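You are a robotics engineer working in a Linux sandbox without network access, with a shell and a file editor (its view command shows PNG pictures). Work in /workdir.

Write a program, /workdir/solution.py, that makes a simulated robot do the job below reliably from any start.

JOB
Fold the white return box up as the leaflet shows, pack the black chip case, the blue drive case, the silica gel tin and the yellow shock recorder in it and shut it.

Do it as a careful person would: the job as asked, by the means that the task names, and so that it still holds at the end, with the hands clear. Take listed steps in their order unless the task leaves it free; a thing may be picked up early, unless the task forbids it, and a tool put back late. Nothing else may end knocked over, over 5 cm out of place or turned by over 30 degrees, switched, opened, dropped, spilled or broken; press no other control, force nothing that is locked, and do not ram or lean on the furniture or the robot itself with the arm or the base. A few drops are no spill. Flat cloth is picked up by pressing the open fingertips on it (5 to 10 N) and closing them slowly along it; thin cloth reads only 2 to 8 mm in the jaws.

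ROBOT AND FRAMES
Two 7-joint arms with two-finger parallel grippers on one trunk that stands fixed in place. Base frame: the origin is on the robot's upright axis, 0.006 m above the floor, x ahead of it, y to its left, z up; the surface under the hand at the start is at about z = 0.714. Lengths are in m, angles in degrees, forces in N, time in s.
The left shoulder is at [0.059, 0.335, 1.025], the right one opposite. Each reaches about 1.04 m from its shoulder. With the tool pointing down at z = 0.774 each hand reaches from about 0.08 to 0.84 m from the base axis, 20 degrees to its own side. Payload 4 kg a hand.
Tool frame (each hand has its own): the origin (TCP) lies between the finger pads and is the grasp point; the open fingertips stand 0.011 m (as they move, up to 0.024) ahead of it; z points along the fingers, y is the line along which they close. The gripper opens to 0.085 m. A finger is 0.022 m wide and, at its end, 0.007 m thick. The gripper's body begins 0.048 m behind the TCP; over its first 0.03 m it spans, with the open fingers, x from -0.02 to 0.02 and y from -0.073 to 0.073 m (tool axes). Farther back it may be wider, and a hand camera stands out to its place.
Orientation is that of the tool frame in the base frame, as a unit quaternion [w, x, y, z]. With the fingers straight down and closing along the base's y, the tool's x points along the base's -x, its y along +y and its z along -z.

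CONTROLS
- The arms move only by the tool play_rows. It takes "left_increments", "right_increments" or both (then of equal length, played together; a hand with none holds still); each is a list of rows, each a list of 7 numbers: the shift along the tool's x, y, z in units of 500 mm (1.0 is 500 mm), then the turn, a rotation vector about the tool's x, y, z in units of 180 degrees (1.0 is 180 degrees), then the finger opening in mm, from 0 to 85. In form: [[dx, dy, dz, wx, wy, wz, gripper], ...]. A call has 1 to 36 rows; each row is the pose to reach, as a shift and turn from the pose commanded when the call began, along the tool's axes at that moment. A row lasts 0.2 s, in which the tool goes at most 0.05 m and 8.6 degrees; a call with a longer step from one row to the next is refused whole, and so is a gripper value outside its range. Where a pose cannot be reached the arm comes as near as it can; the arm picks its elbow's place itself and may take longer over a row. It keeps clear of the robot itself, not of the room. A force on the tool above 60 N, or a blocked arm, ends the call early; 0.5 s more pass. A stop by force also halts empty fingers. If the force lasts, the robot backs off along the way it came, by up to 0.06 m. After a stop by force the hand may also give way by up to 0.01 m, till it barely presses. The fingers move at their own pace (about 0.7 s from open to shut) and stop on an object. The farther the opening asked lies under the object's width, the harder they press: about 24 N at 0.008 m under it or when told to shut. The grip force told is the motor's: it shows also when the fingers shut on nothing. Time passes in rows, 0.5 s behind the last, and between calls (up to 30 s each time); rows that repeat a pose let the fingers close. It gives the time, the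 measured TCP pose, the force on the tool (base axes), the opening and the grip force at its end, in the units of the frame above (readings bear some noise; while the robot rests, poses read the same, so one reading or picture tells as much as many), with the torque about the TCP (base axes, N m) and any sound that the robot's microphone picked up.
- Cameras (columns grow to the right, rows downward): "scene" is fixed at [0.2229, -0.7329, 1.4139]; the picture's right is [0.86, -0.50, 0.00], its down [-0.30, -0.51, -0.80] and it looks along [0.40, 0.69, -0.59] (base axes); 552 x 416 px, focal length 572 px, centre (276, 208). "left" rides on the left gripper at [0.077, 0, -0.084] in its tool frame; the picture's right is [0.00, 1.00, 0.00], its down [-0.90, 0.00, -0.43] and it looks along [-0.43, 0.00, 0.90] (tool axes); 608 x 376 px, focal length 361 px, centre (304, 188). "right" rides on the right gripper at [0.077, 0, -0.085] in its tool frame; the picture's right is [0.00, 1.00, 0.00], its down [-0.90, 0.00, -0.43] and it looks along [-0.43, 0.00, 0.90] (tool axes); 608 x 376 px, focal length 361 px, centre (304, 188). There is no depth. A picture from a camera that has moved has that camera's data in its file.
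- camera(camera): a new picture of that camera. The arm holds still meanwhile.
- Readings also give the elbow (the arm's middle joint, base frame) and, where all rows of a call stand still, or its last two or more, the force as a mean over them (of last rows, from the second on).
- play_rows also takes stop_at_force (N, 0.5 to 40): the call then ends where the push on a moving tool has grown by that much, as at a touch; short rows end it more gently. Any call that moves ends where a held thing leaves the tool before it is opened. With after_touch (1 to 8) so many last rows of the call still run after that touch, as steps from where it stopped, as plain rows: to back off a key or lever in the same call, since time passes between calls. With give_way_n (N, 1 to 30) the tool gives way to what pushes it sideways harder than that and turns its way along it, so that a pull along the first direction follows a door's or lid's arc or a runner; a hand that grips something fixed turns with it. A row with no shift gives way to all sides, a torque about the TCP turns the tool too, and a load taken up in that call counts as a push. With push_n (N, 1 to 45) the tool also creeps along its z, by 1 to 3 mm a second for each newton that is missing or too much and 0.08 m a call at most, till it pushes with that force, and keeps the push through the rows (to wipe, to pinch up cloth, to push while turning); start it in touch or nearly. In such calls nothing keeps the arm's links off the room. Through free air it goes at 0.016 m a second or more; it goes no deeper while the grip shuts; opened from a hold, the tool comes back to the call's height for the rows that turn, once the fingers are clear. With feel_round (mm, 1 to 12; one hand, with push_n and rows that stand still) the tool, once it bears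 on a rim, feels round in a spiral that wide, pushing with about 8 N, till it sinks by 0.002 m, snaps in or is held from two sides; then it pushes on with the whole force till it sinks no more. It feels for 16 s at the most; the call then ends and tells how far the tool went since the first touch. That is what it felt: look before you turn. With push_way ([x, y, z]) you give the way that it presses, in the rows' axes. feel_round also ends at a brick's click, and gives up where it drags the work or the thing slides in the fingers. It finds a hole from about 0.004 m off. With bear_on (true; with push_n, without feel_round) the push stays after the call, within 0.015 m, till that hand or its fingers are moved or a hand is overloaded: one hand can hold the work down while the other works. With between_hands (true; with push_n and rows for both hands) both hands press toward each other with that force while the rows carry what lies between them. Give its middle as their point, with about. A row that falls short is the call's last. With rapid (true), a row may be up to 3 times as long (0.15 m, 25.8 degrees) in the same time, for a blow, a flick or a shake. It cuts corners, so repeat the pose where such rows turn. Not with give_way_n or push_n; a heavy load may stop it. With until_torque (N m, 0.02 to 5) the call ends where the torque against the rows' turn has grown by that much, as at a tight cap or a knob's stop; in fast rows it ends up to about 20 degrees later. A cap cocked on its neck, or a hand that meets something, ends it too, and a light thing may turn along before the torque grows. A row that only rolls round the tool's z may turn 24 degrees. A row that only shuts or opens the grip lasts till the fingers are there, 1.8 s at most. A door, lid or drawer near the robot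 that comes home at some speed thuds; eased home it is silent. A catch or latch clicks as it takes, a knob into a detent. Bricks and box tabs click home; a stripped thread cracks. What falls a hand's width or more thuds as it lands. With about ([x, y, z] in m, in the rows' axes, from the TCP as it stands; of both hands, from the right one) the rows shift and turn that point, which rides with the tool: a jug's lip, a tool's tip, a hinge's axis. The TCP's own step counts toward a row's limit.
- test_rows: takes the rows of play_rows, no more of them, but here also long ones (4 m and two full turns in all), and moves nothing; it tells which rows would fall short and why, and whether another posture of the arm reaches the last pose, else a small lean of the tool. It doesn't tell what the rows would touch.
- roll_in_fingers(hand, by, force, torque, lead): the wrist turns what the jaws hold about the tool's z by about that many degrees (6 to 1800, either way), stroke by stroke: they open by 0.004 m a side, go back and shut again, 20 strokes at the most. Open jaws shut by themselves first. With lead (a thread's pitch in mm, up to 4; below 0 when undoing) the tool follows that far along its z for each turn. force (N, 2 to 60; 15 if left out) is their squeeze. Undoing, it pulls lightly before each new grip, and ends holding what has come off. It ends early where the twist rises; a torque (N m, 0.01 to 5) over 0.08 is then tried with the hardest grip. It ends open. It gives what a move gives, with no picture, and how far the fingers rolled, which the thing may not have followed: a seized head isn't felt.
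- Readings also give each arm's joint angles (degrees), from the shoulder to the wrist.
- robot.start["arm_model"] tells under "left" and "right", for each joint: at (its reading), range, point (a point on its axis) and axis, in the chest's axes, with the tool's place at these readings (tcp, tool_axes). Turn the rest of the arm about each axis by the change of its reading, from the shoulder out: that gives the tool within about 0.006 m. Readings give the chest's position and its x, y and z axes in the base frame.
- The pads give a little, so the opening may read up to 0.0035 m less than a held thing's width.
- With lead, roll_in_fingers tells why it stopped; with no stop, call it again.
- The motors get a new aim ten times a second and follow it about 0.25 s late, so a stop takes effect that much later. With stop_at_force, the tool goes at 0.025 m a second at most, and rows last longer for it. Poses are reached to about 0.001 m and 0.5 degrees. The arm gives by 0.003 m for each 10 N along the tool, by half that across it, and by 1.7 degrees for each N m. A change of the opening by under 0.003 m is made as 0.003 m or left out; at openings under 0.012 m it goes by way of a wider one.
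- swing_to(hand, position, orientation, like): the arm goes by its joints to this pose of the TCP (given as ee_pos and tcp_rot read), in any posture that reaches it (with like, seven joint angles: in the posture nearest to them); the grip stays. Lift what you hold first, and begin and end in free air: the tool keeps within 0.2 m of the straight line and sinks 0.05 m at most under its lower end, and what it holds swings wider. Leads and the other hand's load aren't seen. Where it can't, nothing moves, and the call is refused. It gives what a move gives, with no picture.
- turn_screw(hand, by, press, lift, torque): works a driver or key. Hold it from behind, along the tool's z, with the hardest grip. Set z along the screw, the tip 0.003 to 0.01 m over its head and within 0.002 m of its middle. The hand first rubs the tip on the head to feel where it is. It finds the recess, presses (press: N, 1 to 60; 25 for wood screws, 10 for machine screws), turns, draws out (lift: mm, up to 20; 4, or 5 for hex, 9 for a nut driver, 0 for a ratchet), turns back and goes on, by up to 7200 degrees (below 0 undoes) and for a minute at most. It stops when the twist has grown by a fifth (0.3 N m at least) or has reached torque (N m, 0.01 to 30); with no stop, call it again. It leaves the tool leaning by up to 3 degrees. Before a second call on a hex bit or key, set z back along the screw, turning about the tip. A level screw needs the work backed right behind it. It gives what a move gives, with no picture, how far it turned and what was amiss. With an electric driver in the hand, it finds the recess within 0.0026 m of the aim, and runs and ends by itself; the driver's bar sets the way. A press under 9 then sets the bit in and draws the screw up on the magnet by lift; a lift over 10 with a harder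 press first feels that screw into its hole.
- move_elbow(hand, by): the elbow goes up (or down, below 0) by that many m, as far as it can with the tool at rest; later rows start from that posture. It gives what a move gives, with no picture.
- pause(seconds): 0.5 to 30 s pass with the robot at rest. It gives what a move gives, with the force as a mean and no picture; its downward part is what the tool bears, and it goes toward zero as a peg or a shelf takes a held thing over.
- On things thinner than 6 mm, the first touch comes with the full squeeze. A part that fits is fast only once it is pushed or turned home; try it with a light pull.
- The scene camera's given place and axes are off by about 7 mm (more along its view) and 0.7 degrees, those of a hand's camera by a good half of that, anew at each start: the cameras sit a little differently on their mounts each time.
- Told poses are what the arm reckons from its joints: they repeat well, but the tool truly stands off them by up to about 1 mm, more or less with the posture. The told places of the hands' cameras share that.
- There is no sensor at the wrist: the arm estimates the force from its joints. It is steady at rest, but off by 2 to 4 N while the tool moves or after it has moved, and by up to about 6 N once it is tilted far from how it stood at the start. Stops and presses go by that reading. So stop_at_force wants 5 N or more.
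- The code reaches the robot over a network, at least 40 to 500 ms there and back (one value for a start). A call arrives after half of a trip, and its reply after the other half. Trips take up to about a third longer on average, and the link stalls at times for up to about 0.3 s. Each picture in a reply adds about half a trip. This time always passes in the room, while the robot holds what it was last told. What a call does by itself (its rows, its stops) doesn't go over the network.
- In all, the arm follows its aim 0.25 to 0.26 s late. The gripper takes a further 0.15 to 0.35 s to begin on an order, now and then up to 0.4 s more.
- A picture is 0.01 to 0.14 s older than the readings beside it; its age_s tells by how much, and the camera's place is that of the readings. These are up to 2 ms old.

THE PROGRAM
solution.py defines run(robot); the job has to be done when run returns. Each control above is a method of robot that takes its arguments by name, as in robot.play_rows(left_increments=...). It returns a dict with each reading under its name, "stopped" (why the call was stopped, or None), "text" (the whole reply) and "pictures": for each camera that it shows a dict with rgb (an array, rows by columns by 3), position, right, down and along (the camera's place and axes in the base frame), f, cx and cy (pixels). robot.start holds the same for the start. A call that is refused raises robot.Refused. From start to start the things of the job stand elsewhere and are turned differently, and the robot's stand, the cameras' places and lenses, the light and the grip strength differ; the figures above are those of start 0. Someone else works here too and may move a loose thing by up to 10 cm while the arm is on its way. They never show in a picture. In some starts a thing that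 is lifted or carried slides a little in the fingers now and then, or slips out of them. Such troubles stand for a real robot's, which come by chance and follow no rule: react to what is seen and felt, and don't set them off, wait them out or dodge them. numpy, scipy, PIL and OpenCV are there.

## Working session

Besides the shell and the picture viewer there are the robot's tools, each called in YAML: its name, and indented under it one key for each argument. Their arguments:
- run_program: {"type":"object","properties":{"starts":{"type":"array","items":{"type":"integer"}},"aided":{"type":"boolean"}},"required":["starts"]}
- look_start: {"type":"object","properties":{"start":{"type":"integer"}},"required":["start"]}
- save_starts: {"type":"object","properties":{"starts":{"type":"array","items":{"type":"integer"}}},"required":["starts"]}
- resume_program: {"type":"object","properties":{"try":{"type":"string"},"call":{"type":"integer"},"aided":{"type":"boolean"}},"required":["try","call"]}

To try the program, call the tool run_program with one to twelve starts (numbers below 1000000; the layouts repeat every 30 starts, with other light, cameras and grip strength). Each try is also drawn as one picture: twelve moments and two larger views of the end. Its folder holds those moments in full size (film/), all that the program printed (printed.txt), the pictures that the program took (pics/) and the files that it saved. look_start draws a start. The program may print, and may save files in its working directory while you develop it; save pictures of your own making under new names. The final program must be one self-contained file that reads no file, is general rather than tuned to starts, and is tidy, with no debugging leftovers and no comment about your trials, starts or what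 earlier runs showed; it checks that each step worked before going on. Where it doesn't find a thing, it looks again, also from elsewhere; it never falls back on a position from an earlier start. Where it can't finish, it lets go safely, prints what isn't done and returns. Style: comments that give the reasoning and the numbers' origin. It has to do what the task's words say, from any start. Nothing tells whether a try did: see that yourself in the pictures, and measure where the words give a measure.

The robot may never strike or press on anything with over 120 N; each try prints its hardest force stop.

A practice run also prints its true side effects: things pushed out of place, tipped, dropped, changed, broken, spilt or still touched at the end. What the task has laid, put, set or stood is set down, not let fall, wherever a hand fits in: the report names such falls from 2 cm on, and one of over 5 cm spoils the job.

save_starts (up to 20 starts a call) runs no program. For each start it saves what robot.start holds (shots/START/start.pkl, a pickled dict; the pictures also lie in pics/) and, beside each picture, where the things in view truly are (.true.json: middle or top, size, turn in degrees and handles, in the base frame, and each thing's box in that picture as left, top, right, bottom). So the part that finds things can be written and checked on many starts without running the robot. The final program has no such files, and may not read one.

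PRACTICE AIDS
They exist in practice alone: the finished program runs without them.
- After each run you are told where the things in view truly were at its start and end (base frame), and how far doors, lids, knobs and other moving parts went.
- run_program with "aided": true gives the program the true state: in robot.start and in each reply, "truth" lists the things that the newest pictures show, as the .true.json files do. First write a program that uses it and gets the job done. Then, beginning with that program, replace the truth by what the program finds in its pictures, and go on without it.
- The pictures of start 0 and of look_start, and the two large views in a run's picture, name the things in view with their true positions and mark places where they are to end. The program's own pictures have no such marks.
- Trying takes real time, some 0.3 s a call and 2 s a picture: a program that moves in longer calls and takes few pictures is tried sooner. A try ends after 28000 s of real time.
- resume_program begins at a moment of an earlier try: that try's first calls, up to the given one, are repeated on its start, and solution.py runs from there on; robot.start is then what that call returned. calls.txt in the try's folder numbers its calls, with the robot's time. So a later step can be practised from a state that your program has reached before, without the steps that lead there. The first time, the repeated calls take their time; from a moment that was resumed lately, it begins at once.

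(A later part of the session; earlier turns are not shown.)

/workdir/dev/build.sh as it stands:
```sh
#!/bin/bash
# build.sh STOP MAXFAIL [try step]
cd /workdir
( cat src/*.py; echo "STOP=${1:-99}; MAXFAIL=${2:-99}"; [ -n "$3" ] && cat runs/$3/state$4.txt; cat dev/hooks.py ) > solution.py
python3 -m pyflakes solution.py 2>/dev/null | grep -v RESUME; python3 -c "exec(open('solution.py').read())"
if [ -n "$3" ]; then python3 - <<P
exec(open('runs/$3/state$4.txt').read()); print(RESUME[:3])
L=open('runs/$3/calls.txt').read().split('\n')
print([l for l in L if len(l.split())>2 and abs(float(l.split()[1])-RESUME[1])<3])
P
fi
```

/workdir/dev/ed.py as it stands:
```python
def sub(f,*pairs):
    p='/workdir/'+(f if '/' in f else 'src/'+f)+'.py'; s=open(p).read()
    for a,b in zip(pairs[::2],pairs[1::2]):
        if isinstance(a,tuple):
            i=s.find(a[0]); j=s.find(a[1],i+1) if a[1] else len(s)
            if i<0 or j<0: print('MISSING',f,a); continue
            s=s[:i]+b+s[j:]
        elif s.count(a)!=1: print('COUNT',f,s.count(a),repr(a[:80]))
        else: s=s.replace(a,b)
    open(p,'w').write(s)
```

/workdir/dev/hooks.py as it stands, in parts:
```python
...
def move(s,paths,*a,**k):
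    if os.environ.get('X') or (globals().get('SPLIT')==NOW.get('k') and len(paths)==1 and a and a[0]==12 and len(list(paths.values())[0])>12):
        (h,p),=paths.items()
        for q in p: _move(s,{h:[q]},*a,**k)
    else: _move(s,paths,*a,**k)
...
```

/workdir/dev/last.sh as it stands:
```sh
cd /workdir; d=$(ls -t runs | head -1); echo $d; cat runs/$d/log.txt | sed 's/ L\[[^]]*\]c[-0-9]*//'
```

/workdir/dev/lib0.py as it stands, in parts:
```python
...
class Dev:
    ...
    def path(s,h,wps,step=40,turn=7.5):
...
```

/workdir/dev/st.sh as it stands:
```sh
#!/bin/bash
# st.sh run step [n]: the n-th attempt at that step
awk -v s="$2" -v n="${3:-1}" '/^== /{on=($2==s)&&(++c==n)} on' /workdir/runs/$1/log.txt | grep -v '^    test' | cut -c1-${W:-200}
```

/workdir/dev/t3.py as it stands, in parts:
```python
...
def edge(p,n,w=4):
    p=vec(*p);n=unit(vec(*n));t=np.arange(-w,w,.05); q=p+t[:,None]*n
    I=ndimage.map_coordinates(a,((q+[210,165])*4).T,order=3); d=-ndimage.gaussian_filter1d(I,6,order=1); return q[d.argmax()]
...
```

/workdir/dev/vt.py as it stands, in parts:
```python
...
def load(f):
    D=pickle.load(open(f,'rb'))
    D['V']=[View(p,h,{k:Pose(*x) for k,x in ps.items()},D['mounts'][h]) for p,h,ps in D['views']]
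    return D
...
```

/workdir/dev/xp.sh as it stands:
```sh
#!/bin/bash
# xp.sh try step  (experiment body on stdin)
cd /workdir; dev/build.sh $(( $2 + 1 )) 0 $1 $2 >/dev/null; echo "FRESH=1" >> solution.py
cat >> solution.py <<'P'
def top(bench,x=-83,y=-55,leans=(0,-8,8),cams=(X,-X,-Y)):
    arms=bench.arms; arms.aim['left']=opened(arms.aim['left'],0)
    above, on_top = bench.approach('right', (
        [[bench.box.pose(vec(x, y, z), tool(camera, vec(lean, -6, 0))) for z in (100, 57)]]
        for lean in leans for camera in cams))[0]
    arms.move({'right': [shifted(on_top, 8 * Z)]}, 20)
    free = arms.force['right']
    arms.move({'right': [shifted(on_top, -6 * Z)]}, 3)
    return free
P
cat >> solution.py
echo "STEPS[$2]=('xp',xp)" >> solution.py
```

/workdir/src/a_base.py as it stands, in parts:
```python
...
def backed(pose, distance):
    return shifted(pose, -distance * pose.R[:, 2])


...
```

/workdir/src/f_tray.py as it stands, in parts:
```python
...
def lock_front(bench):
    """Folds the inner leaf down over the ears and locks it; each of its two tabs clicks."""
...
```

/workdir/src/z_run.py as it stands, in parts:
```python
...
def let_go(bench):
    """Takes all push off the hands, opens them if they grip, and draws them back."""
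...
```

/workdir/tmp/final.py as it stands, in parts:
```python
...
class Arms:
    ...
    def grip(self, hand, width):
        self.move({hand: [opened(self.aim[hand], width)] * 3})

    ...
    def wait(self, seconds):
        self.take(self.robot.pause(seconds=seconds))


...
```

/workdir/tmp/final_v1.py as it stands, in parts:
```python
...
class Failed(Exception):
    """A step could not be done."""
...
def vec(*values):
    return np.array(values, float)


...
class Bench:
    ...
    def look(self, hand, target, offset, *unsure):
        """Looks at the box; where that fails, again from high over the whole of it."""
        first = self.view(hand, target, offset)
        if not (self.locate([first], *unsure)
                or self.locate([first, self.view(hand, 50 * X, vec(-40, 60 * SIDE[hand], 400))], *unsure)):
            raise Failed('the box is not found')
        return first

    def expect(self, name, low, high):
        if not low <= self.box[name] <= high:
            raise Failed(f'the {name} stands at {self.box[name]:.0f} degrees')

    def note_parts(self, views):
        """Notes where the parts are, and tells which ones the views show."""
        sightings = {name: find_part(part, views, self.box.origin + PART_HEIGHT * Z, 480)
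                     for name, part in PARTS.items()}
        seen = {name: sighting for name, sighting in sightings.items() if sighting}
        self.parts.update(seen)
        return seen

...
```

resume_program:
  try: "072_start127"
  call: 232
  aided: true

```text
start 127: the program ran to its end; ended at 567 s after 45 calls; force stops 0; side effects: none; picture: runs/075_start127/film.png
truly, at the start (base frame, m): white return box middle [0.472, -0.026, 0.713], turned -88.0 degrees; black chip case middle [0.285, -0.227, 0.72], turned 82.0 degrees; white return box inside top [0.474, -0.026, 0.714], turned -88.0 degrees; blue drive case middle [0.394, -0.236, 0.72], turned -150.0 degrees; silica gel tin middle [0.53, -0.228, 0.72], turned -90.0 degrees; yellow shock recorder middle [0.636, -0.23, 0.72], turned 154.0 degrees; folded blue t-shirt middle [0.446, -0.462, 0.741], turned -92.0 degrees; white return box front wall middle [0.36, -0.03, 0.713], turned to -0.0 degrees (shut 90.0, open 0.0); white return box wall top middle [0.331, -0.031, 0.713], turned to -0.0 degrees (shut 90.0, open 0.0); white return box inner wall middle [0.302, -0.032, 0.713], turned to -0.0 degrees (shut 90.0, open 0.0); folded blue t-shirt middle [0.464, -0.458, 0.721], turned -95.0 degrees; white return box left front ear middle [0.355, 0.097, 0.713], turned to -0.0 degrees (shut 90.0, open 0.0); white return box left side middle [0.467, 0.101, 0.713], turned to 0.0 degrees (shut 90.0, open 0.0); white return box right front ear middle [0.364, -0.157, 0.713], turned to -0.0 degrees (shut 90.0, open 0.0); white return box right side middle [0.476, -0.153, 0.713], turned to 0.0 degrees (shut 90.0, open 0.0); return box leaflet middle [0.807, -0.439, 0.844],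 turned -96.0 degrees
truly, at the end (base frame, m): white return box middle [0.48, -0.019, 0.713], turned -87.0 degrees; black chip case middle [0.285, -0.227, 0.72], turned 82.0 degrees; white return box inside top [0.481, -0.019, 0.715], turned -87.0 degrees; blue drive case middle [0.394, -0.236, 0.72], turned -150.0 degrees; silica gel tin middle [0.53, -0.228, 0.72], turned -90.0 degrees; yellow shock recorder middle [0.636, -0.23, 0.72], turned 154.0 degrees; white return box wall top middle [0.396, -0.023, 0.764], turned to 91.8 degrees (shut 90.0, open 0.0); white return box left side middle [0.475, 0.082, 0.739], turned to 91.5 degrees (shut 90.0, open 0.0); white return box inner wall middle [0.4, -0.023, 0.739], turned to 87.4 degrees (shut 90.0, open 0.0); white return box front wall middle [0.393, -0.023, 0.739], turned to 89.5 degrees (shut 90.0, open 0.0); white return box left back ear middle [0.557, 0.058, 0.738], turned to 94.2 degrees (shut 90.0, open 0.0); white return box right side middle [0.485, -0.119, 0.739], turned to 91.5 degrees (shut 90.0, open 0.0); white return box right back ear middle [0.564, -0.087, 0.738], turned to 94.9 degrees (shut 90.0, open 0.0); white return box back wall middle [0.592, -0.013, 0.713], turned to -0.1 degrees (shut 90.0, open 0.0); folded blue t-shirt middle [0.446, -0.462, 0.741], turned -92.0 degrees; folded blue t-shirt middle [0.464, -0.458, 0.721], turned -95.0 degrees
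truly, parts that move: white return box front wall turns from 90 (shut) to 0 (open) degrees: -0 at the start, -0 to 90.5 on the way, 89.5 at the end; white return box wall top turns from 90 (shut) to 0 (open) degrees: -0 at the start, -0 to 91.8 on the way, 91.8 at the end; white return box inner wall turns from 90 (shut) to 0 (open) degrees: -0 at the start, -0 to 110.8 on the way, 87.4 at the end; white return box left front ear turns from 90 (shut) to 0 (open) degrees: -0 at the start, -0 to 90 on the way, 89.6 at the end; white return box left side turns from 90 (shut) to 0 (open) degrees: 0 at the start, 0 to 91.6 on the way, 91.5 at the end; white return box right front ear turns from 90 (shut) to 0 (open) degrees: -0 at the start, -0 to 90 on the way, 89.6 at the end; white return box right side turns from 90 (shut) to 0 (open) degrees: 0 at the start, 0 to 91.6 on the way, 91.5 at the end; white return box right back ear turns from 90 (shut) to 0 (open) degrees: 95 at the start, 94.9 to 95 on the way, 94.9 at the end
```

```bash
/workdir/dev/last.sh | tail -n +9
```

```text
  497s l[41 10 7] F[-2 0 14] g0.0  | [52.1 42.6 65.5] tab[-68.8 66.2]
  498s l[41 10 7] F[0 2 29] g0.0  | [52.1 42.6 65.5] tab[-68.8 66.2]
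  499s l[40 10 7] F[5 -0 33] g0.0  | [52.1 42.6 65.5] tab[-68.8 66.2]
  500s l[40 10 7] F[7 -3 35] g0.0  | [52.1 42.6 65.5] tab[-68.8 66.2]
  506s r[-147 -56 71] F[-1 -1 -0] g0.0  | [52.1 42.6 65.5] tab[-68.8 66.2]
  511s r[-55 -54 32] F[1 0 1] g0.0 IW=94 WT=54 FW=87  | [86.6 54.3 93.7] tab[-54.3 14.8]
  513s l[39 10 15] F[0 -1 1] g0.0 x=476 IW=90 WT=56  | [86.2 55.9 90.1] tab[-52.8 16.0]
  516s l[-48 256 217] F[0 -0 0] g0.0 x=473 IW=86  | [85.4 56.0 85.9] tab[-50.2 18.9]
  522s l[-75 55 75] F[1 -1 1] g85 x=471 IW=84 FW=85  | [84.8 55.9 83.6] tab[-48.8 20.8]
  524s l[-75 56 21] F[0 -1 1] g85  | [84.7 55.8 83.2] tab[-48.6 21.2]
  529s l[-83 55 14] F[2 -1 4] g11.5 x=480 y=-19 IW=108 WT=70 FW=90  | [89.8 69.6 107.7] tab[-77.5 3.5]
  531s l[-83 55 13] F[1 -1 1] g9.2 IW=110  | [90.0 69.6 110.4] tab[-79.9 3.4]
  535s r[-83 -55 100] F[0 -1 0] g0.0 x=482  | [90.0 69.7 110.4] tab[-80.0 3.4]
  536s r[-83 -55 65] F[0 -0 -0] g0.0  | [90.0 69.7 110.4] tab[-80.0 3.4]
  537s r[-83 -55 56] F[-3 -3 10] g0.0  | [90.1 69.9 110.2] tab[-80.0 3.4]
  538s r[-83 -55 56] F[-0 0 10] g0.0  | [90.0 70.2 109.9] tab[-80.0 3.4]
  539s l[-83 56 13] F[2 -1 0] g9.2  | [90.0 70.6 109.5] tab[-80.0 3.3]
  540s l[-83 55 13] F[2 -1 0] g9.2  | [90.0 71.0 109.1] tab[-80.0 3.3]
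  542s r[-82 -55 54] F[-5 -5 36] g0.0 IW=98 WT=83  | [90.3 82.6 97.9] tab[-80.0 1.9] heard: click, click
  543s r[-82 -55 54] F[-2 -0 38] g0.0 IW=96 WT=84  | [89.9 84.4 96.1] tab[-80.0 1.7]
  544s l[-83 55 13] F[3 -1 -1] g9.5  | [89.9 84.8 95.7] tab[-80.0 1.6]
  547s l[-84 55 10] F[3 -2 -8] g9.2 IW=89 WT=92  | [89.8 91.6 89.0] tab[-80.0 0.8]
  549s l[-84 55 10] F[2 -1 -0] g9.5  | [89.8 91.6 88.9] tab[-79.9 0.8]
  551s l[-83 55 11] F[2 -1 0] g10.8  | [90.0 91.7 87.5] tab[-78.8 0.8]
  552s l[-84 55 11] F[1 -1 0] g30  | [90.0 91.7 87.5] tab[-78.8 0.8]
  553s r[-82 -55 53] F[-1 -3 44] g0.0  | [90.5 91.7 87.5] tab[-78.8 0.7]
  555s l[-84 70 83] F[-0 0 2] g30  | [90.5 91.7 87.5] tab[-78.8 0.7]
  558s r[-83 -54 100] F[-0 -0 -0] g0.0 x=480 IW=87  | [89.5 91.8 87.4] tab[-78.8 0.9]
  562s r[-75 -248 218] F[1 -0 -2] g0.0  | [89.5 91.8 87.4] tab[-78.8 0.9]
    test left: row 6, 7 (row 6: joint 7; short by 0.005 m and 60.0 degrees; another posture of the arm reache [37 32 6 115 -28 29 -101]
  567s l[-15 49 180] F[1 -1 1] g85  | [89.5 91.8 87.4] tab[-78.8 0.9]
  567s pic2 left  | [89.5 91.8 87.4] tab[-78.8 0.9]
  LOOK True sup 0.91 err [-0.4 -0.2 0.2 0.1] 0.2s
STOP 567.0
```

```bash
cd /workdir && dev/build.sh 7 3
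```

```text
(no output)
```

run_program:
  starts: [16,10,3,18,21]
  aided: true

```text
start 16: the program ran to its end; ended at 582 s after 233 calls; force stops 0; side effects: none; picture: runs/076_start16/film.png
truly, at the start (base frame, m): white return box middle [0.498, 0.075, 0.731], turned -69.0 degrees; black chip case middle [0.616, -0.09, 0.738], turned 159.0 degrees; white return box inside top [0.5, 0.075, 0.733], turned -69.0 degrees; blue drive case middle [0.523, -0.127, 0.738], turned 12.0 degrees; silica gel tin middle [0.782, -0.039, 0.738], turned 22.0 degrees; yellow shock recorder middle [0.702, -0.063, 0.739], turned -55.0 degrees; white return box left side middle [0.453, 0.194, 0.731], turned to 0.0 degrees (shut 90.0, open 0.0); white return box left back ear middle [0.558, 0.233, 0.731], turned to 0.0 degrees (shut 90.0, open 0.0); white return box right front ear middle [0.438, -0.084, 0.731], turned to -0.0 degrees (shut 90.0, open 0.0); white return box right side middle [0.543, -0.044, 0.731], turned to 0.0 degrees (shut 90.0, open 0.0); white return box back wall middle [0.603, 0.115, 0.731], turned to -0.0 degrees (shut 90.0, open 0.0); white return box left front ear middle [0.348, 0.154, 0.731], turned to -0.0 degrees (shut 90.0, open 0.0); white return box left lid wing middle [0.665, 0.263, 0.731], turned to 0.0 degrees (shut 90.0, open 0.0); white return box right back ear middle [0.648, -0.004, 0.731], turned to 0.0 degrees (shut 90.0, open 0.0); folded blue t-shirt middle [0.733, -0.325, 0.759], turned -59.0 degrees; white return box front wall middle [0.393, 0.035, 0.731], turned to -0.0 degrees (shut 90.0, open 0.0)
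truly, at the end (base frame, m): white return box middle [0.473, 0.085, 0.731], turned -69.0 degrees; black chip case middle [0.616, -0.09, 0.738], turned 159.0 degrees; white return box inside top [0.474, 0.085, 0.733], turned -69.0 degrees; blue drive case middle [0.523, -0.127, 0.738], turned 12.0 degrees; silica gel tin middle [0.782, -0.039, 0.738], turned 22.0 degrees; yellow shock recorder middle [0.702, -0.063, 0.739], turned -55.0 degrees; white return box wall top middle [0.395, 0.055, 0.782], turned to 93.7 degrees (shut 90.0, open 0.0); white return box left side middle [0.436, 0.179, 0.757], turned to 89.7 degrees (shut 90.0, open 0.0); white return box inner wall middle [0.399, 0.056, 0.757], turned to 85.5 degrees (shut 90.0, open 0.0); white return box front wall middle [0.392, 0.053, 0.757], turned to 89.5 degrees (shut 90.0, open 0.0); white return box left back ear middle [0.523, 0.182, 0.757], turned to 92.9 degrees (shut 90.0, open 0.0); white return box right side middle [0.509, -0.009, 0.757], turned to 91.5 degrees (shut 90.0, open 0.0); white return box right back ear middle [0.574, 0.046, 0.756], turned to 95.0 degrees (shut 90.0, open 0.0); white return box back wall middle [0.578, 0.125, 0.731], turned to -0.0 degrees (shut 90.0, open 0.0); white return box lid middle [0.677, 0.164, 0.731], turned to 0.0 degrees (shut 90.0, open 0.0); white return box left lid wing middle [0.638, 0.274, 0.731], turned to 0.0 degrees (shut 90.0, open 0.0)
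truly, parts that move: white return box left side turns from 90 (shut) to 0 (open) degrees: 0 at the start, 0 to 150 on the way, 89.7 at the end; white return box left back ear turns from 90 (shut) to 0 (open) degrees: 0 at the start, -41.2 to 159.5 on the way, 92.9 at the end; white return box right front ear turns from 90 (shut) to 0 (open) degrees: -0 at the start, -72.2 to 157.4 on the way, 89.6 at the end; white return box right side turns from 90 (shut) to 0 (open) degrees: 0 at the start, 0 to 158.9 on the way, 91.5 at the end; white return box back wall turns from 90 (shut) to 0 (open) degrees: -0 at the start, -0.5 to -0 on the way, -0 at the end; white return box left front ear turns from 90 (shut) to 0 (open) degrees: -0 at the start, -41.2 to 155 on the way, 89.6 at the end; white return box left lid wing turns from 90 (shut) to 0 (open) degrees: 0 at the start, 0 to 0 on the way, 0 at the end; white return box right back ear turns from 90 (shut) to 0 (open) degrees: 0 at the start, -72.2 to 162.6 on the way, 95 at the end
Trouble: the front wall stands at 35 degrees
Trouble: the front wall stands at 35 degrees

start 10: the program ran to its end; ended at 416 s after 175 calls; force stops 0; side effects: none; picture: runs/076_start10/film.png
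truly, at the start (base frame, m): white return box middle [0.543, 0.109, 0.721], turned -101.0 degrees; black chip case middle [0.374, -0.109, 0.728], turned -97.0 degrees; white return box inside top [0.544, 0.109, 0.722], turned -101.0 degrees; blue drive case middle [0.453, -0.127, 0.728], turned -104.0 degrees; silica gel tin middle [0.569, -0.141, 0.728], turned -151.0 degrees; yellow shock recorder middle [0.34, -0.02, 0.728], turned 40.0 degrees; folded blue t-shirt middle [0.457, -0.361, 0.749], turned -103.0 degrees; white return box front wall middle [0.432, 0.131, 0.721], turned to -0.0 degrees (shut 90.0, open 0.0); folded blue t-shirt middle [0.475, -0.36, 0.729], turned -106.0 degrees; white return box wall top middle [0.404, 0.137, 0.721], turned to -0.0 degrees (shut 90.0, open 0.0); white return box inner wall middle [0.376, 0.142, 0.721], turned to -0.0 degrees (shut 90.0, open 0.0); white return box left front ear middle [0.457, 0.256, 0.721], turned to -0.0 degrees (shut 90.0, open 0.0); white return box right front ear middle [0.408, 0.006, 0.721], turned to -0.0 degrees (shut 90.0, open 0.0); white return box left side middle [0.567, 0.234, 0.721], turned to 0.0 degrees (shut 90.0, open 0.0); white return box right side middle [0.518, -0.016, 0.721], turned to 0.0 degrees (shut 90.0, open 0.0); white return box back wall middle [0.653, 0.088, 0.721], turned to -0.0 degrees (shut 90.0, open 0.0)
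truly, at the end (base frame, m): white return box middle [0.524, 0.153, 0.721], turned -101.0 degrees; black chip case middle [0.374, -0.109, 0.728], turned -97.0 degrees; white return box inside top [0.526, 0.152, 0.723], turned -101.0 degrees; blue drive case middle [0.453, -0.127, 0.728], turned -104.0 degrees; silica gel tin middle [0.569, -0.141, 0.728], turned -151.0 degrees; yellow shock recorder middle [0.34, -0.02, 0.728], turned 40.0 degrees; white return box wall top middle [0.442, 0.168, 0.772], turned to 92.6 degrees (shut 90.0, open 0.0); white return box left side middle [0.542, 0.252, 0.747], turned to 91.5 degrees (shut 90.0, open 0.0); white return box inner wall middle [0.446, 0.167, 0.747], turned to 86.6 degrees (shut 90.0, open 0.0); white return box front wall middle [0.439, 0.169, 0.747], turned to 89.5 degrees (shut 90.0, open 0.0); white return box left back ear middle [0.617, 0.209, 0.746], turned to 93.3 degrees (shut 90.0, open 0.0); white return box right side middle [0.505, 0.054, 0.747], turned to 91.5 degrees (shut 90.0, open 0.0); white return box right back ear middle [0.59, 0.067, 0.746], turned to 94.2 degrees (shut 90.0, open 0.0); white return box back wall middle [0.634, 0.132, 0.721], turned to -0.0 degrees (shut 90.0, open 0.0); white return box lid middle [0.739, 0.112, 0.721], turned to 0.0 degrees (shut 90.0, open 0.0); white return box left lid wing middle [0.764, 0.227, 0.721], turned to 0.0 degrees (shut 90.0, open 0.0)
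truly, parts that move: white return box front wall turns from 90 (shut) to 0 (open) degrees: -0 at the start, -0 to 90.5 on the way, 89.5 at the end; white return box wall top turns from 90 (shut) to 0 (open) degrees: -0 at the start, -0 to 92.6 on the way, 92.6 at the end; white return box inner wall turns from 90 (shut) to 0 (open) degrees: -0 at the start, -0 to 110 on the way, 86.6 at the end; white return box left front ear turns from 90 (shut) to 0 (open) degrees: -0 at the start, -72.5 to 156.1 on the way, 89.6 at the end; white return box right front ear turns from 90 (shut) to 0 (open) degrees: -0 at the start, -68.3 to 157.6 on the way, 89.6 at the end; white return box left side turns from 90 (shut) to 0 (open) degrees: 0 at the start, 0 to 159 on the way, 91.5 at the end; white return box right side turns from 90 (shut) to 0 (open) degrees: 0 at the start, 0 to 157.7 on the way, 91.5 at the end; white return box back wall turns from 90 (shut) to 0 (open) degrees: -0 at the start, -0.1 to -0 on the way, -0 at the end

start 3: the program ran to its end; ended at 420 s after 171 calls; force stops 0; side effects: none; picture: runs/076_start3/film.png
truly, at the start (base frame, m): white return box middle [0.45, 0.243, 0.726], turned -100.0 degrees; black chip case middle [0.288, -0.021, 0.733], turned 115.0 degrees; white return box inside top [0.452, 0.243, 0.727], turned -100.0 degrees; blue drive case middle [0.377, 0.02, 0.733], turned 119.0 degrees; silica gel tin middle [0.462, 0.034, 0.733], turned -180.0 degrees; yellow shock recorder middle [0.628, 0.002, 0.733], turned -127.0 degrees; white return box left side middle [0.471, 0.369, 0.726], turned to 0.0 degrees (shut 90.0, open 0.0); white return box left back ear middle [0.581, 0.35, 0.726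], turned to 0.0 degrees (shut 90.0, open 0.0); white return box back wall middle [0.561, 0.224, 0.726], turned to -0.0 degrees (shut 90.0, open 0.0); white return box left front ear middle [0.36, 0.387, 0.726], turned to -0.0 degrees (shut 90.0, open 0.0); white return box left lid wing middle [0.689, 0.321, 0.726], turned to 0.0 degrees (shut 90.0, open 0.0); white return box front wall middle [0.339, 0.262, 0.726], turned to -0.0 degrees (shut 90.0, open 0.0); folded blue t-shirt middle [0.462, -0.238, 0.753], turned -85.0 degrees; white return box lid middle [0.666, 0.207, 0.726], turned to 0.0 degrees (shut 90.0, open 0.0); white return box wall top middle [0.311, 0.267, 0.726], turned to -0.0 degrees (shut 90.0, open 0.0); folded blue t-shirt middle [0.479, -0.232, 0.733], turned -88.0 degrees
truly, at the end (base frame, m): white return box middle [0.462, 0.26, 0.726], turned -99.0 degrees; black chip case middle [0.288, -0.021, 0.733], turned 115.0 degrees; white return box inside top [0.464, 0.26, 0.727], turned -99.0 degrees; blue drive case middle [0.377, 0.02, 0.733], turned 119.0 degrees; silica gel tin middle [0.462, 0.034, 0.733], turned -180.0 degrees; yellow shock recorder middle [0.628, 0.002, 0.733], turned -127.0 degrees; white return box left side middle [0.478, 0.36, 0.751], turned to 91.5 degrees (shut 90.0, open 0.0); white return box wall top middle [0.379, 0.274, 0.776], turned to 92.7 degrees (shut 90.0, open 0.0); white return box left back ear middle [0.554, 0.319, 0.75], turned to 93.3 degrees (shut 90.0, open 0.0); white return box inner wall middle [0.383, 0.273, 0.751], turned to 86.5 degrees (shut 90.0, open 0.0); white return box front wall middle [0.376, 0.274, 0.751], turned to 89.5 degrees (shut 90.0, open 0.0); white return box right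 back ear middle [0.53, 0.176, 0.75], turned to 95.6 degrees (shut 90.0, open 0.0); white return box right side middle [0.446, 0.161, 0.751], turned to 91.5 degrees (shut 90.0, open 0.0); white return box back wall middle [0.573, 0.243, 0.726], turned to -0.2 degrees (shut 90.0, open 0.0); white return box lid middle [0.678, 0.226, 0.726], turned to 0.1 degrees (shut 90.0, open 0.0); white return box left lid wing middle [0.7, 0.341, 0.726], turned to 0.0 degrees (shut 90.0, open 0.0)
truly, parts that move: white return box left side turns from 90 (shut) to 0 (open) degrees: 0 at the start, 0 to 159.5 on the way, 91.5 at the end; white return box left back ear turns from 90 (shut) to 0 (open) degrees: 0 at the start, -74.2 to 160.5 on the way, 93.3 at the end; white return box back wall turns from 90 (shut) to 0 (open) degrees: -0 at the start, -0.7 to -0 on the way, -0.2 at the end; white return box left front ear turns from 90 (shut) to 0 (open) degrees: -0 at the start, -74.2 to 156.7 on the way, 89.6 at the end; white return box left lid wing turns from 90 (shut) to 0 (open) degrees: 0 at the start, 0 to 0 on the way, 0 at the end; white return box front wall turns from 90 (shut) to 0 (open) degrees: -0 at the start, -0 to 90.5 on the way, 89.5 at the end; white return box lid turns from 90 (shut) to 0 (open) degrees: 0 at the start, 0 to 0.1 on the way, 0.1 at the end; white return box wall top turns from 90 (shut) to 0 (open) degrees: -0 at the start, -1.6 to 92.7 on the way, 92.7 at the end

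start 18: the program ran to its end; ended at 410 s after 173 calls; force stops 0; side effects: none; picture: runs/076_start18/film.png
truly, at the start (base frame, m): white return box middle [0.419, 0.103, 0.725], turned -79.0 degrees; black chip case middle [0.414, -0.125, 0.732], turned -158.0 degrees; white return box inside top [0.421, 0.103, 0.726], turned -79.0 degrees; blue drive case middle [0.502, -0.097, 0.732], turned -20.0 degrees; silica gel tin middle [0.596, -0.11, 0.732], turned -88.0 degrees; yellow shock recorder middle [0.675, -0.042, 0.732], turned -167.0 degrees; white return box back wall middle [0.529, 0.125, 0.725], turned to -0.0 degrees (shut 90.0, open 0.0); white return box left back ear middle [0.504, 0.249, 0.725], turned to 0.0 degrees (shut 90.0, open 0.0); white return box lid middle [0.634, 0.145, 0.725], turned to -0.0 degrees (shut 90.0, open 0.0); white return box left lid wing middle [0.615, 0.261, 0.725], turned to 0.0 degrees (shut 90.0, open 0.0); white return box left side middle [0.394, 0.227, 0.725], turned to 0.0 degrees (shut 90.0, open 0.0); white return box right back ear middle [0.554, 0.0, 0.725], turned to 0.0 degrees (shut 90.0, open 0.0); folded blue t-shirt middle [0.626, -0.326, 0.753], turned -79.0 degrees; white return box right lid wing middle [0.66, 0.032, 0.725], turned to 0.0 degrees (shut 90.0, open 0.0); white return box right side middle [0.444, -0.022, 0.725], turned to 0.0 degrees (shut 90.0, open 0.0); folded blue t-shirt middle [0.642, -0.317, 0.732], turned -81.0 degrees
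truly, at the end (base frame, m): white return box middle [0.462, 0.102, 0.725], turned -77.0 degrees; black chip case middle [0.414, -0.125, 0.732], turned -158.0 degrees; white return box inside top [0.464, 0.103, 0.726], turned -77.0 degrees; blue drive case middle [0.496, -0.127, 0.732], turned -18.0 degrees; silica gel tin middle [0.596, -0.11, 0.732], turned -88.0 degrees; yellow shock recorder middle [0.675, -0.046, 0.732], turned -174.0 degrees; white return box wall top middle [0.381, 0.084, 0.776], turned to 93.9 degrees (shut 90.0, open 0.0); white return box left side middle [0.44, 0.201, 0.751], turned to 91.5 degrees (shut 90.0, open 0.0); white return box inner wall middle [0.384, 0.085, 0.75], turned to 85.3 degrees (shut 90.0, open 0.0); white return box front wall middle [0.377, 0.083, 0.751], turned to 89.5 degrees (shut 90.0, open 0.0); white return box left back ear middle [0.526, 0.191, 0.75], turned to 92.8 degrees (shut 90.0, open 0.0); white return box right side middle [0.484, 0.004, 0.751], turned to 91.5 degrees (shut 90.0, open 0.0); white return box right back ear middle [0.557, 0.049, 0.75], turned to 94.5 degrees (shut 90.0, open 0.0); white return box back wall middle [0.572, 0.127, 0.725], turned to -0.1 degrees (shut 90.0, open 0.0); white return box lid middle [0.676, 0.15, 0.725], turned to 0.1 degrees (shut 90.0, open 0.0); white return box left lid wing middle [0.654, 0.265, 0.725], turned to 0.0 degrees (shut 90.0, open 0.0)
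truly, parts that move: white return box back wall turns from 90 (shut) to 0 (open) degrees: -0 at the start, -0.9 to -0 on the way, -0.1 at the end; white return box left back ear turns from 90 (shut) to 0 (open) degrees: 0 at the start, -70.8 to 159.5 on the way, 92.8 at the end; white return box lid turns from 90 (shut) to 0 (open) degrees: -0 at the start, -0 to 0.1 on the way, 0.1 at the end; white return box left lid wing turns from 90 (shut) to 0 (open) degrees: 0 at the start, 0 to 0 on the way, 0 at the end; white return box left side turns from 90 (shut) to 0 (open) degrees: 0 at the start, 0 to 158.5 on the way, 91.5 at the end; white return box right back ear turns from 90 (shut) to 0 (open) degrees: 0 at the start, -71.1 to 162.5 on the way, 94.5 at the end; white return box right lid wing turns from 90 (shut) to 0 (open) degrees: 0 at the start, 0 to 0 on the way, 0 at the end; white return box right side turns from 90 (shut) to 0 (open) degrees: 0 at the start, 0 to 158.6 on the way, 91.5 at the end

start 21: the program ran to its end; ended at 577 s after 268 calls; force stops 0; side effects: none; picture: runs/076_start21/film.png
truly, at the start (base frame, m): white return box middle [0.452, 0.122, 0.722], turned -65.0 degrees; black chip case middle [0.322, -0.115, 0.729], turned -79.0 degrees; white return box inside top [0.454, 0.123, 0.724], turned -65.0 degrees; blue drive case middle [0.436, -0.115, 0.729], turned 87.0 degrees; silica gel tin middle [0.703, -0.103, 0.729], turned -159.0 degrees; yellow shock recorder middle [0.623, -0.104, 0.73], turned -82.0 degrees; white return box back wall middle [0.554, 0.17, 0.722], turned to -0.0 degrees (shut 90.0, open 0.0); white return box right back ear middle [0.608, 0.055, 0.722], turned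 to 0.0 degrees (shut 90.0, open 0.0); folded blue t-shirt middle [0.526, -0.35, 0.75], turned -81.0 degrees; white return box left back ear middle [0.499, 0.284, 0.722], turned to 0.0 degrees (shut 90.0, open 0.0); white return box lid middle [0.65, 0.216, 0.722], turned to -0.0 degrees (shut 90.0, open 0.0); white return box right side middle [0.507, 0.007, 0.722], turned to 0.0 degrees (shut 90.0, open 0.0); white return box left side middle [0.398, 0.237, 0.722], turned to 0.0 degrees (shut 90.0, open 0.0); folded blue t-shirt middle [0.542, -0.343, 0.73], turned -84.0 degrees; white return box right front ear middle [0.405, -0.041, 0.722], turned to -0.0 degrees (shut 90.0, open 0.0); white return box right lid wing middle [0.703, 0.111, 0.722], turned to 0.0 degrees (shut 90.0, open 0.0)
truly, at the end (base frame, m): white return box middle [0.449, 0.099, 0.723], turned -64.0 degrees; black chip case middle [0.322, -0.115, 0.729], turned -79.0 degrees; white return box inside top [0.451, 0.1, 0.724], turned -64.0 degrees; blue drive case middle [0.634, 0.142, 0.732], turned 117.0 degrees; silica gel tin middle [0.703, -0.103, 0.729], turned -159.0 degrees; yellow shock recorder middle [0.623, -0.104, 0.73], turned -82.0 degrees; white return box wall top middle [0.374, 0.062, 0.774], turned to 90.6 degrees (shut 90.0, open 0.0); white return box left side middle [0.404, 0.189, 0.748], turned to 91.5 degrees (shut 90.0, open 0.0); white return box inner wall middle [0.378, 0.064, 0.748], turned to 88.6 degrees (shut 90.0, open 0.0); white return box front wall middle [0.371, 0.06, 0.748], turned to 89.4 degrees (shut 90.0, open 0.0); white return box left back ear middle [0.489, 0.2, 0.748], turned to 94.5 degrees (shut 90.0, open 0.0); white return box right side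 middle [0.494, 0.009, 0.748], turned to 91.5 degrees (shut 90.0, open 0.0); white return box right back ear middle [0.553, 0.07, 0.748], turned to 95.9 degrees (shut 90.0, open 0.0); white return box back wall middle [0.55, 0.149, 0.723], turned to -0.5 degrees (shut 90.0, open 0.0); folded blue t-shirt middle [0.526, -0.35, 0.75], turned -81.0 degrees; white return box lid middle [0.645, 0.196, 0.722], turned to 0.4 degrees (shut 90.0, open 0.0)
truly, parts that move: white return box back wall turns from 90 (shut) to 0 (open) degrees: -0 at the start, -1.1 to -0 on the way, -0.5 at the end; white return box right back ear turns from 90 (shut) to 0 (open) degrees: 0 at the start, -73.8 to 163 on the way, 95.9 at the end; white return box left back ear turns from 90 (shut) to 0 (open) degrees: 0 at the start, -72.2 to 162.7 on the way, 94.5 at the end; white return box lid turns from 90 (shut) to 0 (open) degrees: -0 at the start, -0 to 0.4 on the way, 0.4 at the end; white return box right side turns from 90 (shut) to 0 (open) degrees: 0 at the start, 0 to 159.4 on the way, 91.5 at the end; white return box left side turns from 90 (shut) to 0 (open) degrees: 0 at the start, 0 to 158.9 on the way, 91.5 at the end; white return box right front ear turns from 90 (shut) to 0 (open) degrees: -0 at the start, -73.9 to 156.7 on the way, 89.6 at the end; white return box right lid wing turns from 90 (shut) to 0 (open) degrees: 0 at the start, 0 to 0 on the way, 0 at the end
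Trouble: the front wall stands at 31 degrees
```

```bash
cd /workdir; for r in 16 10 3 18 21; do echo $r; dev/st.sh 076_start$r 6 | sed 's/ L\[[^]]*\]c[-0-9]*//; s/ [A-Za-z]*=[-0-9]*//g' | grep -v test | awk 'NR>=8{print} /click/{n++} n{m++} m>=1{exit}' | cut -c1-120; done
```

```text
16
  524s l[-78 54 20] F[5 4 12] g22  | [88.8 96.7 62.8] tab[-61.6 4.0]
  525s l[-78 54 20] F[4 4 12] g22  | [88.8 96.4 63.3] tab[-61.7 3.9]
  528s r[-81 -44 80] F[-0 0 2] g44  | [88.8 95.6 64.4] tab[-62.0 3.9]
  531s r[-83 -45 14] F[-1 0 1] g44  | [88.8 94.9 65.4] tab[-62.2 3.9]
  533s r[-83 -45 13] F[-1 -1 2] g9.2  | [89.9 71.7 108.5] tab[-80.0 3.2]
  535s r[-83 -45 13] F[-1 -1 2] g9.2  | [89.9 72.0 108.2] tab[-80.0 3.2]
  537s r[-83 -46 15] F[-1 0 -0] g44  | [89.9 72.7 107.5] tab[-80.0 3.1]
  539s r[-83 -45 81] F[-1 0 0] g44  | [89.9 73.2 107.1] tab[-80.1 3.0]
  543s r[-84 -55 101] F[-1 -1 1] g0.0  | [89.8 73.6 106.6] tab[-80.0 3.0]
  544s r[-82 -55 64] F[-0 -0 1] g0.0  | [89.8 73.7 106.6] tab[-80.1 3.0]
  546s r[-82 -55 56] F[-3 -2 10] g0.0  | [89.9 74.1 106.1] tab[-80.0 2.9]
  547s r[-82 -55 56] F[-1 -1 12] g0.0  | [89.8 75.0 105.3] tab[-80.0 2.8]
  548s l[-83 55 15] F[-1 2 3] g9.2  | [89.8 75.9 104.4] tab[-80.0 2.7]
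  550s l[-83 55 15] F[-0 2 3] g9.7  | [89.7 76.7 103.7] tab[-80.1 2.6]
  551s r[-81 -55 54] F[-7 -4 34] g0.0  | [90.3 84.7 95.8] tab[-80.0 1.6] heard: click, click
10
  376s l[-81 55 16] F[2 -3 7] g14  | [89.3 72.1 100.7] tab[-73.4 3.7]
  378s l[-82 56 16] F[2 -0 6] g9.1  | [90.0 70.1 110.0] tab[-80.0 3.4]
  382s r[-82 -54 100] F[0 1 -2] g0.0  | [90.0 70.2 109.9] tab[-80.0 3.4]
  383s r[-84 -55 65] F[-2 1 -1] g0.0  | [90.0 70.2 109.9] tab[-80.0 3.4]
  385s r[-84 -56 56] F[-2 -2 8] g0.0  | [90.0 70.3 109.8] tab[-80.0 3.4]
  386s r[-84 -55 56] F[-2 -2 11] g0.0  | [90.0 70.4 109.7] tab[-80.0 3.3]
  387s l[-82 56 16] F[3 0 6] g9.1  | [90.0 70.7 109.4] tab[-80.0 3.3]
  388s l[-82 56 16] F[3 -0 6] g9.1  | [90.0 70.9 109.2] tab[-80.0 3.3]
  389s r[-83 -55 55] F[-3 -4 28] g0.0  | [90.1 80.1 100.3] tab[-80.0 2.2] heard: click, click
3
  376s l[-79 55 18] F[4 -1 11] g14  | [89.4 71.2 102.5] tab[-74.2 3.7]
  378s l[-81 56 17] F[1 -2 11] g9.2  | [90.0 69.7 110.4] tab[-80.0 3.4]
  382s r[-82 -55 101] F[-1 1 1] g0.0  | [90.0 69.7 110.4] tab[-80.0 3.4]
  383s r[-83 -55 64] F[-1 2 0] g0.0  | [90.0 69.7 110.4] tab[-80.0 3.4]
  384s r[-83 -55 56] F[-2 -2 8] g0.0  | [90.0 69.7 110.4] tab[-80.0 3.4]
  385s r[-83 -55 56] F[-1 -0 12] g0.0  | [90.0 69.7 110.4] tab[-80.0 3.4]
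  387s l[-81 56 17] F[1 -1 10] g9.2  | [90.0 69.7 110.4] tab[-80.0 3.4]
  388s l[-81 56 17] F[1 -1 10] g9.2  | [90.0 69.7 110.4] tab[-80.0 3.4]
  389s r[-83 -55 55] F[-3 -6 30] g0.0  | [90.0 69.9 110.1] tab[-79.9 3.4]
  390s r[-83 -55 55] F[-3 -1 34] g0.0  | [89.9 70.5 109.6] tab[-80.0 3.3]
  391s r[-83 -55 55] F[-2 -1 38] g0.0  | [89.9 70.9 109.2] tab[-80.0 3.3]
  392s l[-81 56 16] F[2 1 6] g9.5  | [89.6 84.6 95.9] tab[-80.0 1.7] heard: click, click
18
  366s l[-78 54 18] F[2 5 12] g14  | [89.4 71.1 102.8] tab[-74.4 3.7]
  372s l[-80 55 17] F[0 2 12] g9.1  | [90.0 70.3 109.8] tab[-80.0 3.4]
  376s r[-83 -54 100] F[2 0 -1] g0.0  | [90.0 70.4 109.7] tab[-80.0 3.3]
  378s r[-84 -55 65] F[1 2 0] g0.0  | [90.0 70.4 109.7] tab[-80.0 3.3]
  379s r[-83 -55 56] F[-3 -1 8] g0.0  | [90.0 70.4 109.7] tab[-80.0 3.3]
  380s r[-83 -55 56] F[-1 -0 11] g0.0  | [90.0 70.6 109.5] tab[-80.0 3.3]
  381s l[-81 55 17] F[0 2 11] g9.6  | [90.0 70.9 109.2] tab[-80.0 3.3]
  383s l[-81 55 17] F[0 2 12] g9.6  | [89.9 71.1 109.0] tab[-80.0 3.3]
  384s r[-83 -55 54] F[-5 -2 31] g0.0  | [89.8 81.6 98.9] tab[-80.0 2.0] heard: click, click
21
  538s l[-79 54 18] F[2 3 14] g14  | [89.5 70.6 103.7] tab[-74.8 3.7]
  540s l[-82 53 17] F[2 -1 12] g9.3  | [90.0 69.6 110.5] tab[-80.0 3.4]
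  544s r[-82 -55 99] F[-1 -2 -0] g0.0  | [90.0 69.5 110.6] tab[-80.0 3.5]
  545s r[-83 -55 65] F[-0 -0 0] g0.0  | [90.0 69.4 110.6] tab[-79.9 3.5]
  546s r[-82 -55 56] F[-4 -3 10] g0.0  | [90.0 69.4 110.7] tab[-80.0 3.5]
  547s r[-82 -55 55] F[-1 -1 11] g0.0  | [90.0 69.4 110.7] tab[-80.0 3.5]
  548s l[-82 54 17] F[-2 0 11] g9.3  | [90.0 69.4 110.7] tab[-80.0 3.5]
  550s l[-82 54 17] F[-2 -0 11] g9.3  | [90.0 69.4 110.7] tab[-80.0 3.5]
  551s r[-82 -55 55] F[-6 -3 32] g0.0  | [90.0 69.9 110.2] tab[-80.0 3.4]
  552s r[-82 -55 55] F[-5 -1 38] g0.0  | [89.9 70.6 109.5] tab[-80.0 3.3]
  553s r[-82 -55 55] F[-0 -0 39] g0.0  | [89.9 71.1 109.0] tab[-80.0 3.3]
  554s l[-82 54 17] F[-1 -1 9] g9.3  | [89.9 71.5 108.7] tab[-80.0 3.2]
  557s l[-82 54 15] F[-3 -3 3] g9.6  | [89.5 89.2 91.4] tab[-80.0 1.2] heard: click, click
```

```bash
cd /workdir; dev/st.sh 076_start16 5 | sed 's/ L\[[^]]*\]c[-0-9]*//' | grep -v "test\| l\[" | cut -c1-130; dev/st.sh 076_start21 5 | grep "LOOK\|FAIL\|pic"; echo; grep -h -A1 "FW [1-9]" runs/06[5-9]*/log.txt runs/07*/log.txt | grep -o "FW [1-9][0-9]*/[0-9]*" | tr '\n' ' '
```

```text
== 5 raising the front wall t=297.0
  303s r[-143 -218 229] F[0 0 1] g85 
  322s r[-53 -128 171] F[-1 -0 -1] g85 
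  322s pic14 right 
  LOOK True sup 0.91 err [-0.2 -0.0 -0.2 0.2] FW 0/0 4.0s
  PARTS
  332s r[-185 39 12] F[-2 -1 0] g30 
  340s r[-185 39 15] F[-1 -0 -0] g30 x=477 y=86 IW=10 
  343s r[-170 40 4] F[-16 -2 9] g34 IW=7 
  348s r[-50 39 93] F[-9 -1 4] g31 FW=90 WT=7 IW=17 
  357s 
  360s r[-141 39 118] F[-2 -1 0] g30 FW=51 WT=1 IW=11 
  364s r[-54 -128 170] F[1 1 -0] g85 
  364s pic15 right 
  LOOK True sup 0.86 err [-0.3 0.9 -0.2 0.3] WT 7/1! IW 31/11! FW 35/51! 3.9s
  PARTS
FAILED raise_front the front wall stands at 35 degrees
  381s r[-145 -219 230] F[-2 0 1] g85 
  410s pic18 right 
  LOOK True sup 0.96 err [-0.3 0.2 0.0 0.1] FW 0/0 4.2s
  449s pic19 right 
  LOOK True sup 0.91 err [-0.8 0.0 0.0 0.4] FW 31/40! IW 37/26! 4.0s
FAILED raise_front the front wall stands at 31 degrees

FW 41/49 FW 48/48 FW 52/52 FW 48/46 FW 53/51 FW 47/51 FW 44/49 FW 40/48 FW 44/50 FW 41/45 FW 45/47 FW 40/49 FW 39/46 FW 47/51 FW 41/47 FW 45/45 FW 38/39 FW 30/39 FW 49/51 FW 5/ FW 45/44 FW 39/41 FW 31/41 FW 30/41 FW 49/51 FW 38/47 FW 44/46 FW 44/50 FW 30/39 FW 25/39 FW 44/51 FW 39/46 FW 45/47 FW 46/48 FW 40/49 FW 41/51 FW 41/51 FW 52/52 FW 52/52 FW 40/48 FW 35/51 FW 35/51 FW 35/52 FW 35/51 FW 40/52 FW 46/46 FW 31/40 FW 32/40 FW 49/51 FW 52/51 
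```

```bash
cd /workdir; grep -n "PARTS\|==" runs/076_start18/log.txt | cut -c1-160; dev/st.sh 076_start18 1 | sed 's/ L\[[^]]*\]c[-0-9]*//' | grep -v "test" | cut -c1-110 | head -24
```

```text
1:== 0 finding the flat box t=0.0
16:  PARTS black 0.88[-49 -221]e1 blue  0.85[43 -213]e1 silic 0.90[132 -244]e1 yello 0.82[222 -192]e2
17:== 1 folding the right side t=34.6
33:  PARTS blue  0.87[7 -204]e1 silic 0.77[94 -236]e2 yello 0.81[187 -182]e1
43:  PARTS blue  0.85[-6 -231]e1 silic 0.76[94 -236]e2 yello 0.82[186 -182]e1
44:== 2 folding the left side t=104.5
55:  PARTS
65:  PARTS
66:== 3 folding the left ears t=160.6
80:  PARTS
81:== 4 folding the right ears t=204.2
91:  PARTS blue  0.85[-9 -228]e1 silic 0.80[91 -234]e2 yello 0.81[185 -183]e1
105:  PARTS blue  0.85[-9 -228]e1 silic 0.79[90 -235]e3 yello 0.81[184 -183]e0
106:== 5 raising the front wall t=264.9
117:  PARTS
129:  PARTS
130:== 6 locking the front wall t=327.7
== 1 folding the right side t=34.6
  43s r[-50 -251 231] F[-0 -1 -0] g85 
  45s l[39 1 19] F[-2 2 1] g0.0 
  46s l[41 -1 6] F[-5 5 18] g0.0 
  48s l[41 -1 6] F[-11 7 37] g0.0 
  49s l[80 -8 7] F[-9 4 17] g0.0 x=456 
  50s l[42 -1 15] F[-3 1 2] g0.0 
  54s l[10 255 217] F[-1 2 2] g0.0 
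  56s r[-88 -244 229] F[0 0 1] g85 
  59s l[-1 31 20] F[-2 1 2] g0.0 
  61s l[2 32 7] F[-5 3 15] g0.0 
  62s l[2 32 7] F[-8 11 40] g0.0 
  63s l[2 32 7] F[-3 10 38] g0.0 
  66s r[-0 -170 180] F[-2 1 -1] g85 
  66s pic7 right 
  LOOK True sup 0.97 err [-0.1 -0.1 0.0 0.1] RBE -2/0 RFE 0/0 RS 3/0 0.8s
  PARTS blue  0.87[7 -204]e1 silic 0.77[94 -236]e2 yello 0.81[187 -182]e1
  72s r[20 -144 15] F[-2 2 1] g30 
  81s r[21 -146 6] F[-2 -0 -0] g30 RS=10 
  83s r[22 -133 4] F[-4 -15 8] g32 
  88s r[22 -51 27] F[-7 -10 22] g31 RBE=-24 RS=146 RFE=-24 
  99s RBE=-71 RS=159 RFE=-71 
  101s r[21 -116 69] F[0 0 -0] g30 RBE=-40 RS=94 RFE=-40 
  104s r[0 -172 179] F[3 2 1] g85 
```

```bash
cd /workdir; dev/st.sh 076_start16 2 | sed 's/ L\[[^]]*\]c[-0-9]*//' | grep -v "test" | cut -c1-230 | tail -14; cat > tmp/e1.py <<'E'
import sys; sys.path.insert(0,'dev')
from ed import sub
sub('f_tray',
("def look_at_front(bench):", "def raise_front"),
'''def look_at_front(bench):
    """Looks at the front wall and tells whether it is raised; let go upright, it sinks back to some 55 degrees.

    That is judged by the slope of wall and leaf together, which a picture shows better than either's angle.
    """
    view = bench.look('right', vec(-30, -20, 0), vec(-40, -130, 290),
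                      {'front wall': (0, 96), 'inner wall': (-10, 100)})
    bench.note_parts([view])
    return bench.box['front wall'] + leaf_angle(bench.box) / 2 > 42


''',
'''def inner_wall(wall, fold, distance, y=0):
''','''def leaf_angle(box):
    return box['wall top'] + box['inner wall']


def inner_wall(wall, fold, distance, y=0):
''',
'''    look_at_front(bench)
    box = bench.box
    if box['front wall'] > 38:
        return
    free_edge = inner_wall(box['front wall'], box['wall top'] + box['inner wall'], edge.width)
''','''    if look_at_front(bench):
        return
    free_edge = inner_wall(bench.box['front wall'], leaf_angle(bench.box), edge.width)
''',
'''    look_at_front(bench)
    bench.expect('front wall', 38, 96)
''','''    if not look_at_front(bench):
        raise Failed('the front wall has not stayed up')
''',
"if box['wall top'] + box['inner wall'] < 60:", "if leaf_angle(box) < 70:")
E
python3 tmp/e1.py; python3 - <<'E'
import pickle,glob,sys
exec(open('/workdir/tmp/final_v1.py').read())
import __main__
out=[]
for f in sorted(glob.glob('/workdir/runs/0[67]*/look*.pkl')):
    if f.split('/')[3][:3]<'063': continue
    try: d=pickle.load(open(f,'rb'))
    except Exception as e: continue
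    if 'front wall' in d['unsure'] and d['true'].get('front wall',0)>3:
        a,t=d['after'],d['true']; g=lambda b:(b['front wall']+(b['wall top']+b['inner wall'])/2, b['wall top']+b['inner wall'])
        out.append('%.0f/%.0f,%.0f/%.0f'%(g(a)[0],g(t)[0],g(a)[1],g(t)[1]))
print(*out)
E
```

```text
  LOOK True sup 0.98 err [-0.9 0.4 0.0 0.4] LFE 0/-0 LS 0/0 LBE 0/0 0.9s
  PARTS
  146s l[-21 145 12] F[0 2 -0] g30 
  154s l[-19 146 7] F[-0 3 3] g30 x=468 y=89 LS=12 
  157s l[-19 131 2] F[2 19 5] g34 LS=8 
  159s l[-20 120 17] F[-0 3 -1] g30 r[0 -33 7] F[-1 -0 4] g0.0 L[-1 -24]c90 x=471 y=81 LS=26  stopped in row 3 (left hand): the held thing left the tool; the commanded pose is now the measur
  160s r[1 -33 7] F[-3 -11 41] g0.0 
  165s l[-19 49 24] F[-1 11 17] g32 LS=143 LBE=-14 LFE=-14 
  176s LS=150 LBE=-41 LFE=-41 
  178s l[-20 116 69] F[1 2 -2] g30 LS=86 LBE=-19 LFE=-19 
  182s l[0 171 180] F[-1 1 -1] g85 
  182s pic10 left 
  LOOK True sup 0.98 err [-0.7 0.6 0.0 -0.1] LFE -21/-19 LS 87/86 LBE -19/-19 0.9s
  PARTS
103/100,98/96 103/100,98/96 57/58,32/20 59/59,21/22 107/105,110/107 103/101,109/110 63/62,19/22 60/61,26/20 58/60,29/21 56/59,33/20 58/59,28/19 57/59,34/26 57/58,25/21 57/59,34/21 56/58,33/23 58/58,22/14 57/58,31/22 57/57,24/24 53/53,30/28 50/53,40/28 65/65,32/28 60/60,30/32 54/54,30/26 51/54,40/26 50/53,40/26 63/64,29/26 56/58,35/23 57/58,25/23 59/60,29/19 50/54,41/30 48/54,46/30 64/66,40/30 56/58,33/23 57/57,24/20 60/60,27/24 57/60,35/21 56/58,30/14 57/60,32/17 110/106,117/108 110/106,116/108 57/59,35/21 54/57,38/12 54/57,37/12 54/58,39/12 54/58,38/12 55/58,31/12 57/57,23/23 53/56,44/31 53/56,43/31 66/67,34/31 62/62,22/22
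```

```bash
cd /workdir; awk '$2>365 && $2<377' runs/076_start18/calls.txt; dev/xp.sh 076_start18 6 <<'E'
def xp(bench):
    a=bench.arms; a.grip('left',30); a.move({'left':[backed(a.aim['left'],70)]},12); a.wait(3); let_go(bench); lock_front(bench)
E
```

```text
148 366.0 s play_rows
149 372.0 s play_rows
150 372.1 s test_rows
151 376.5 s play_rows
```

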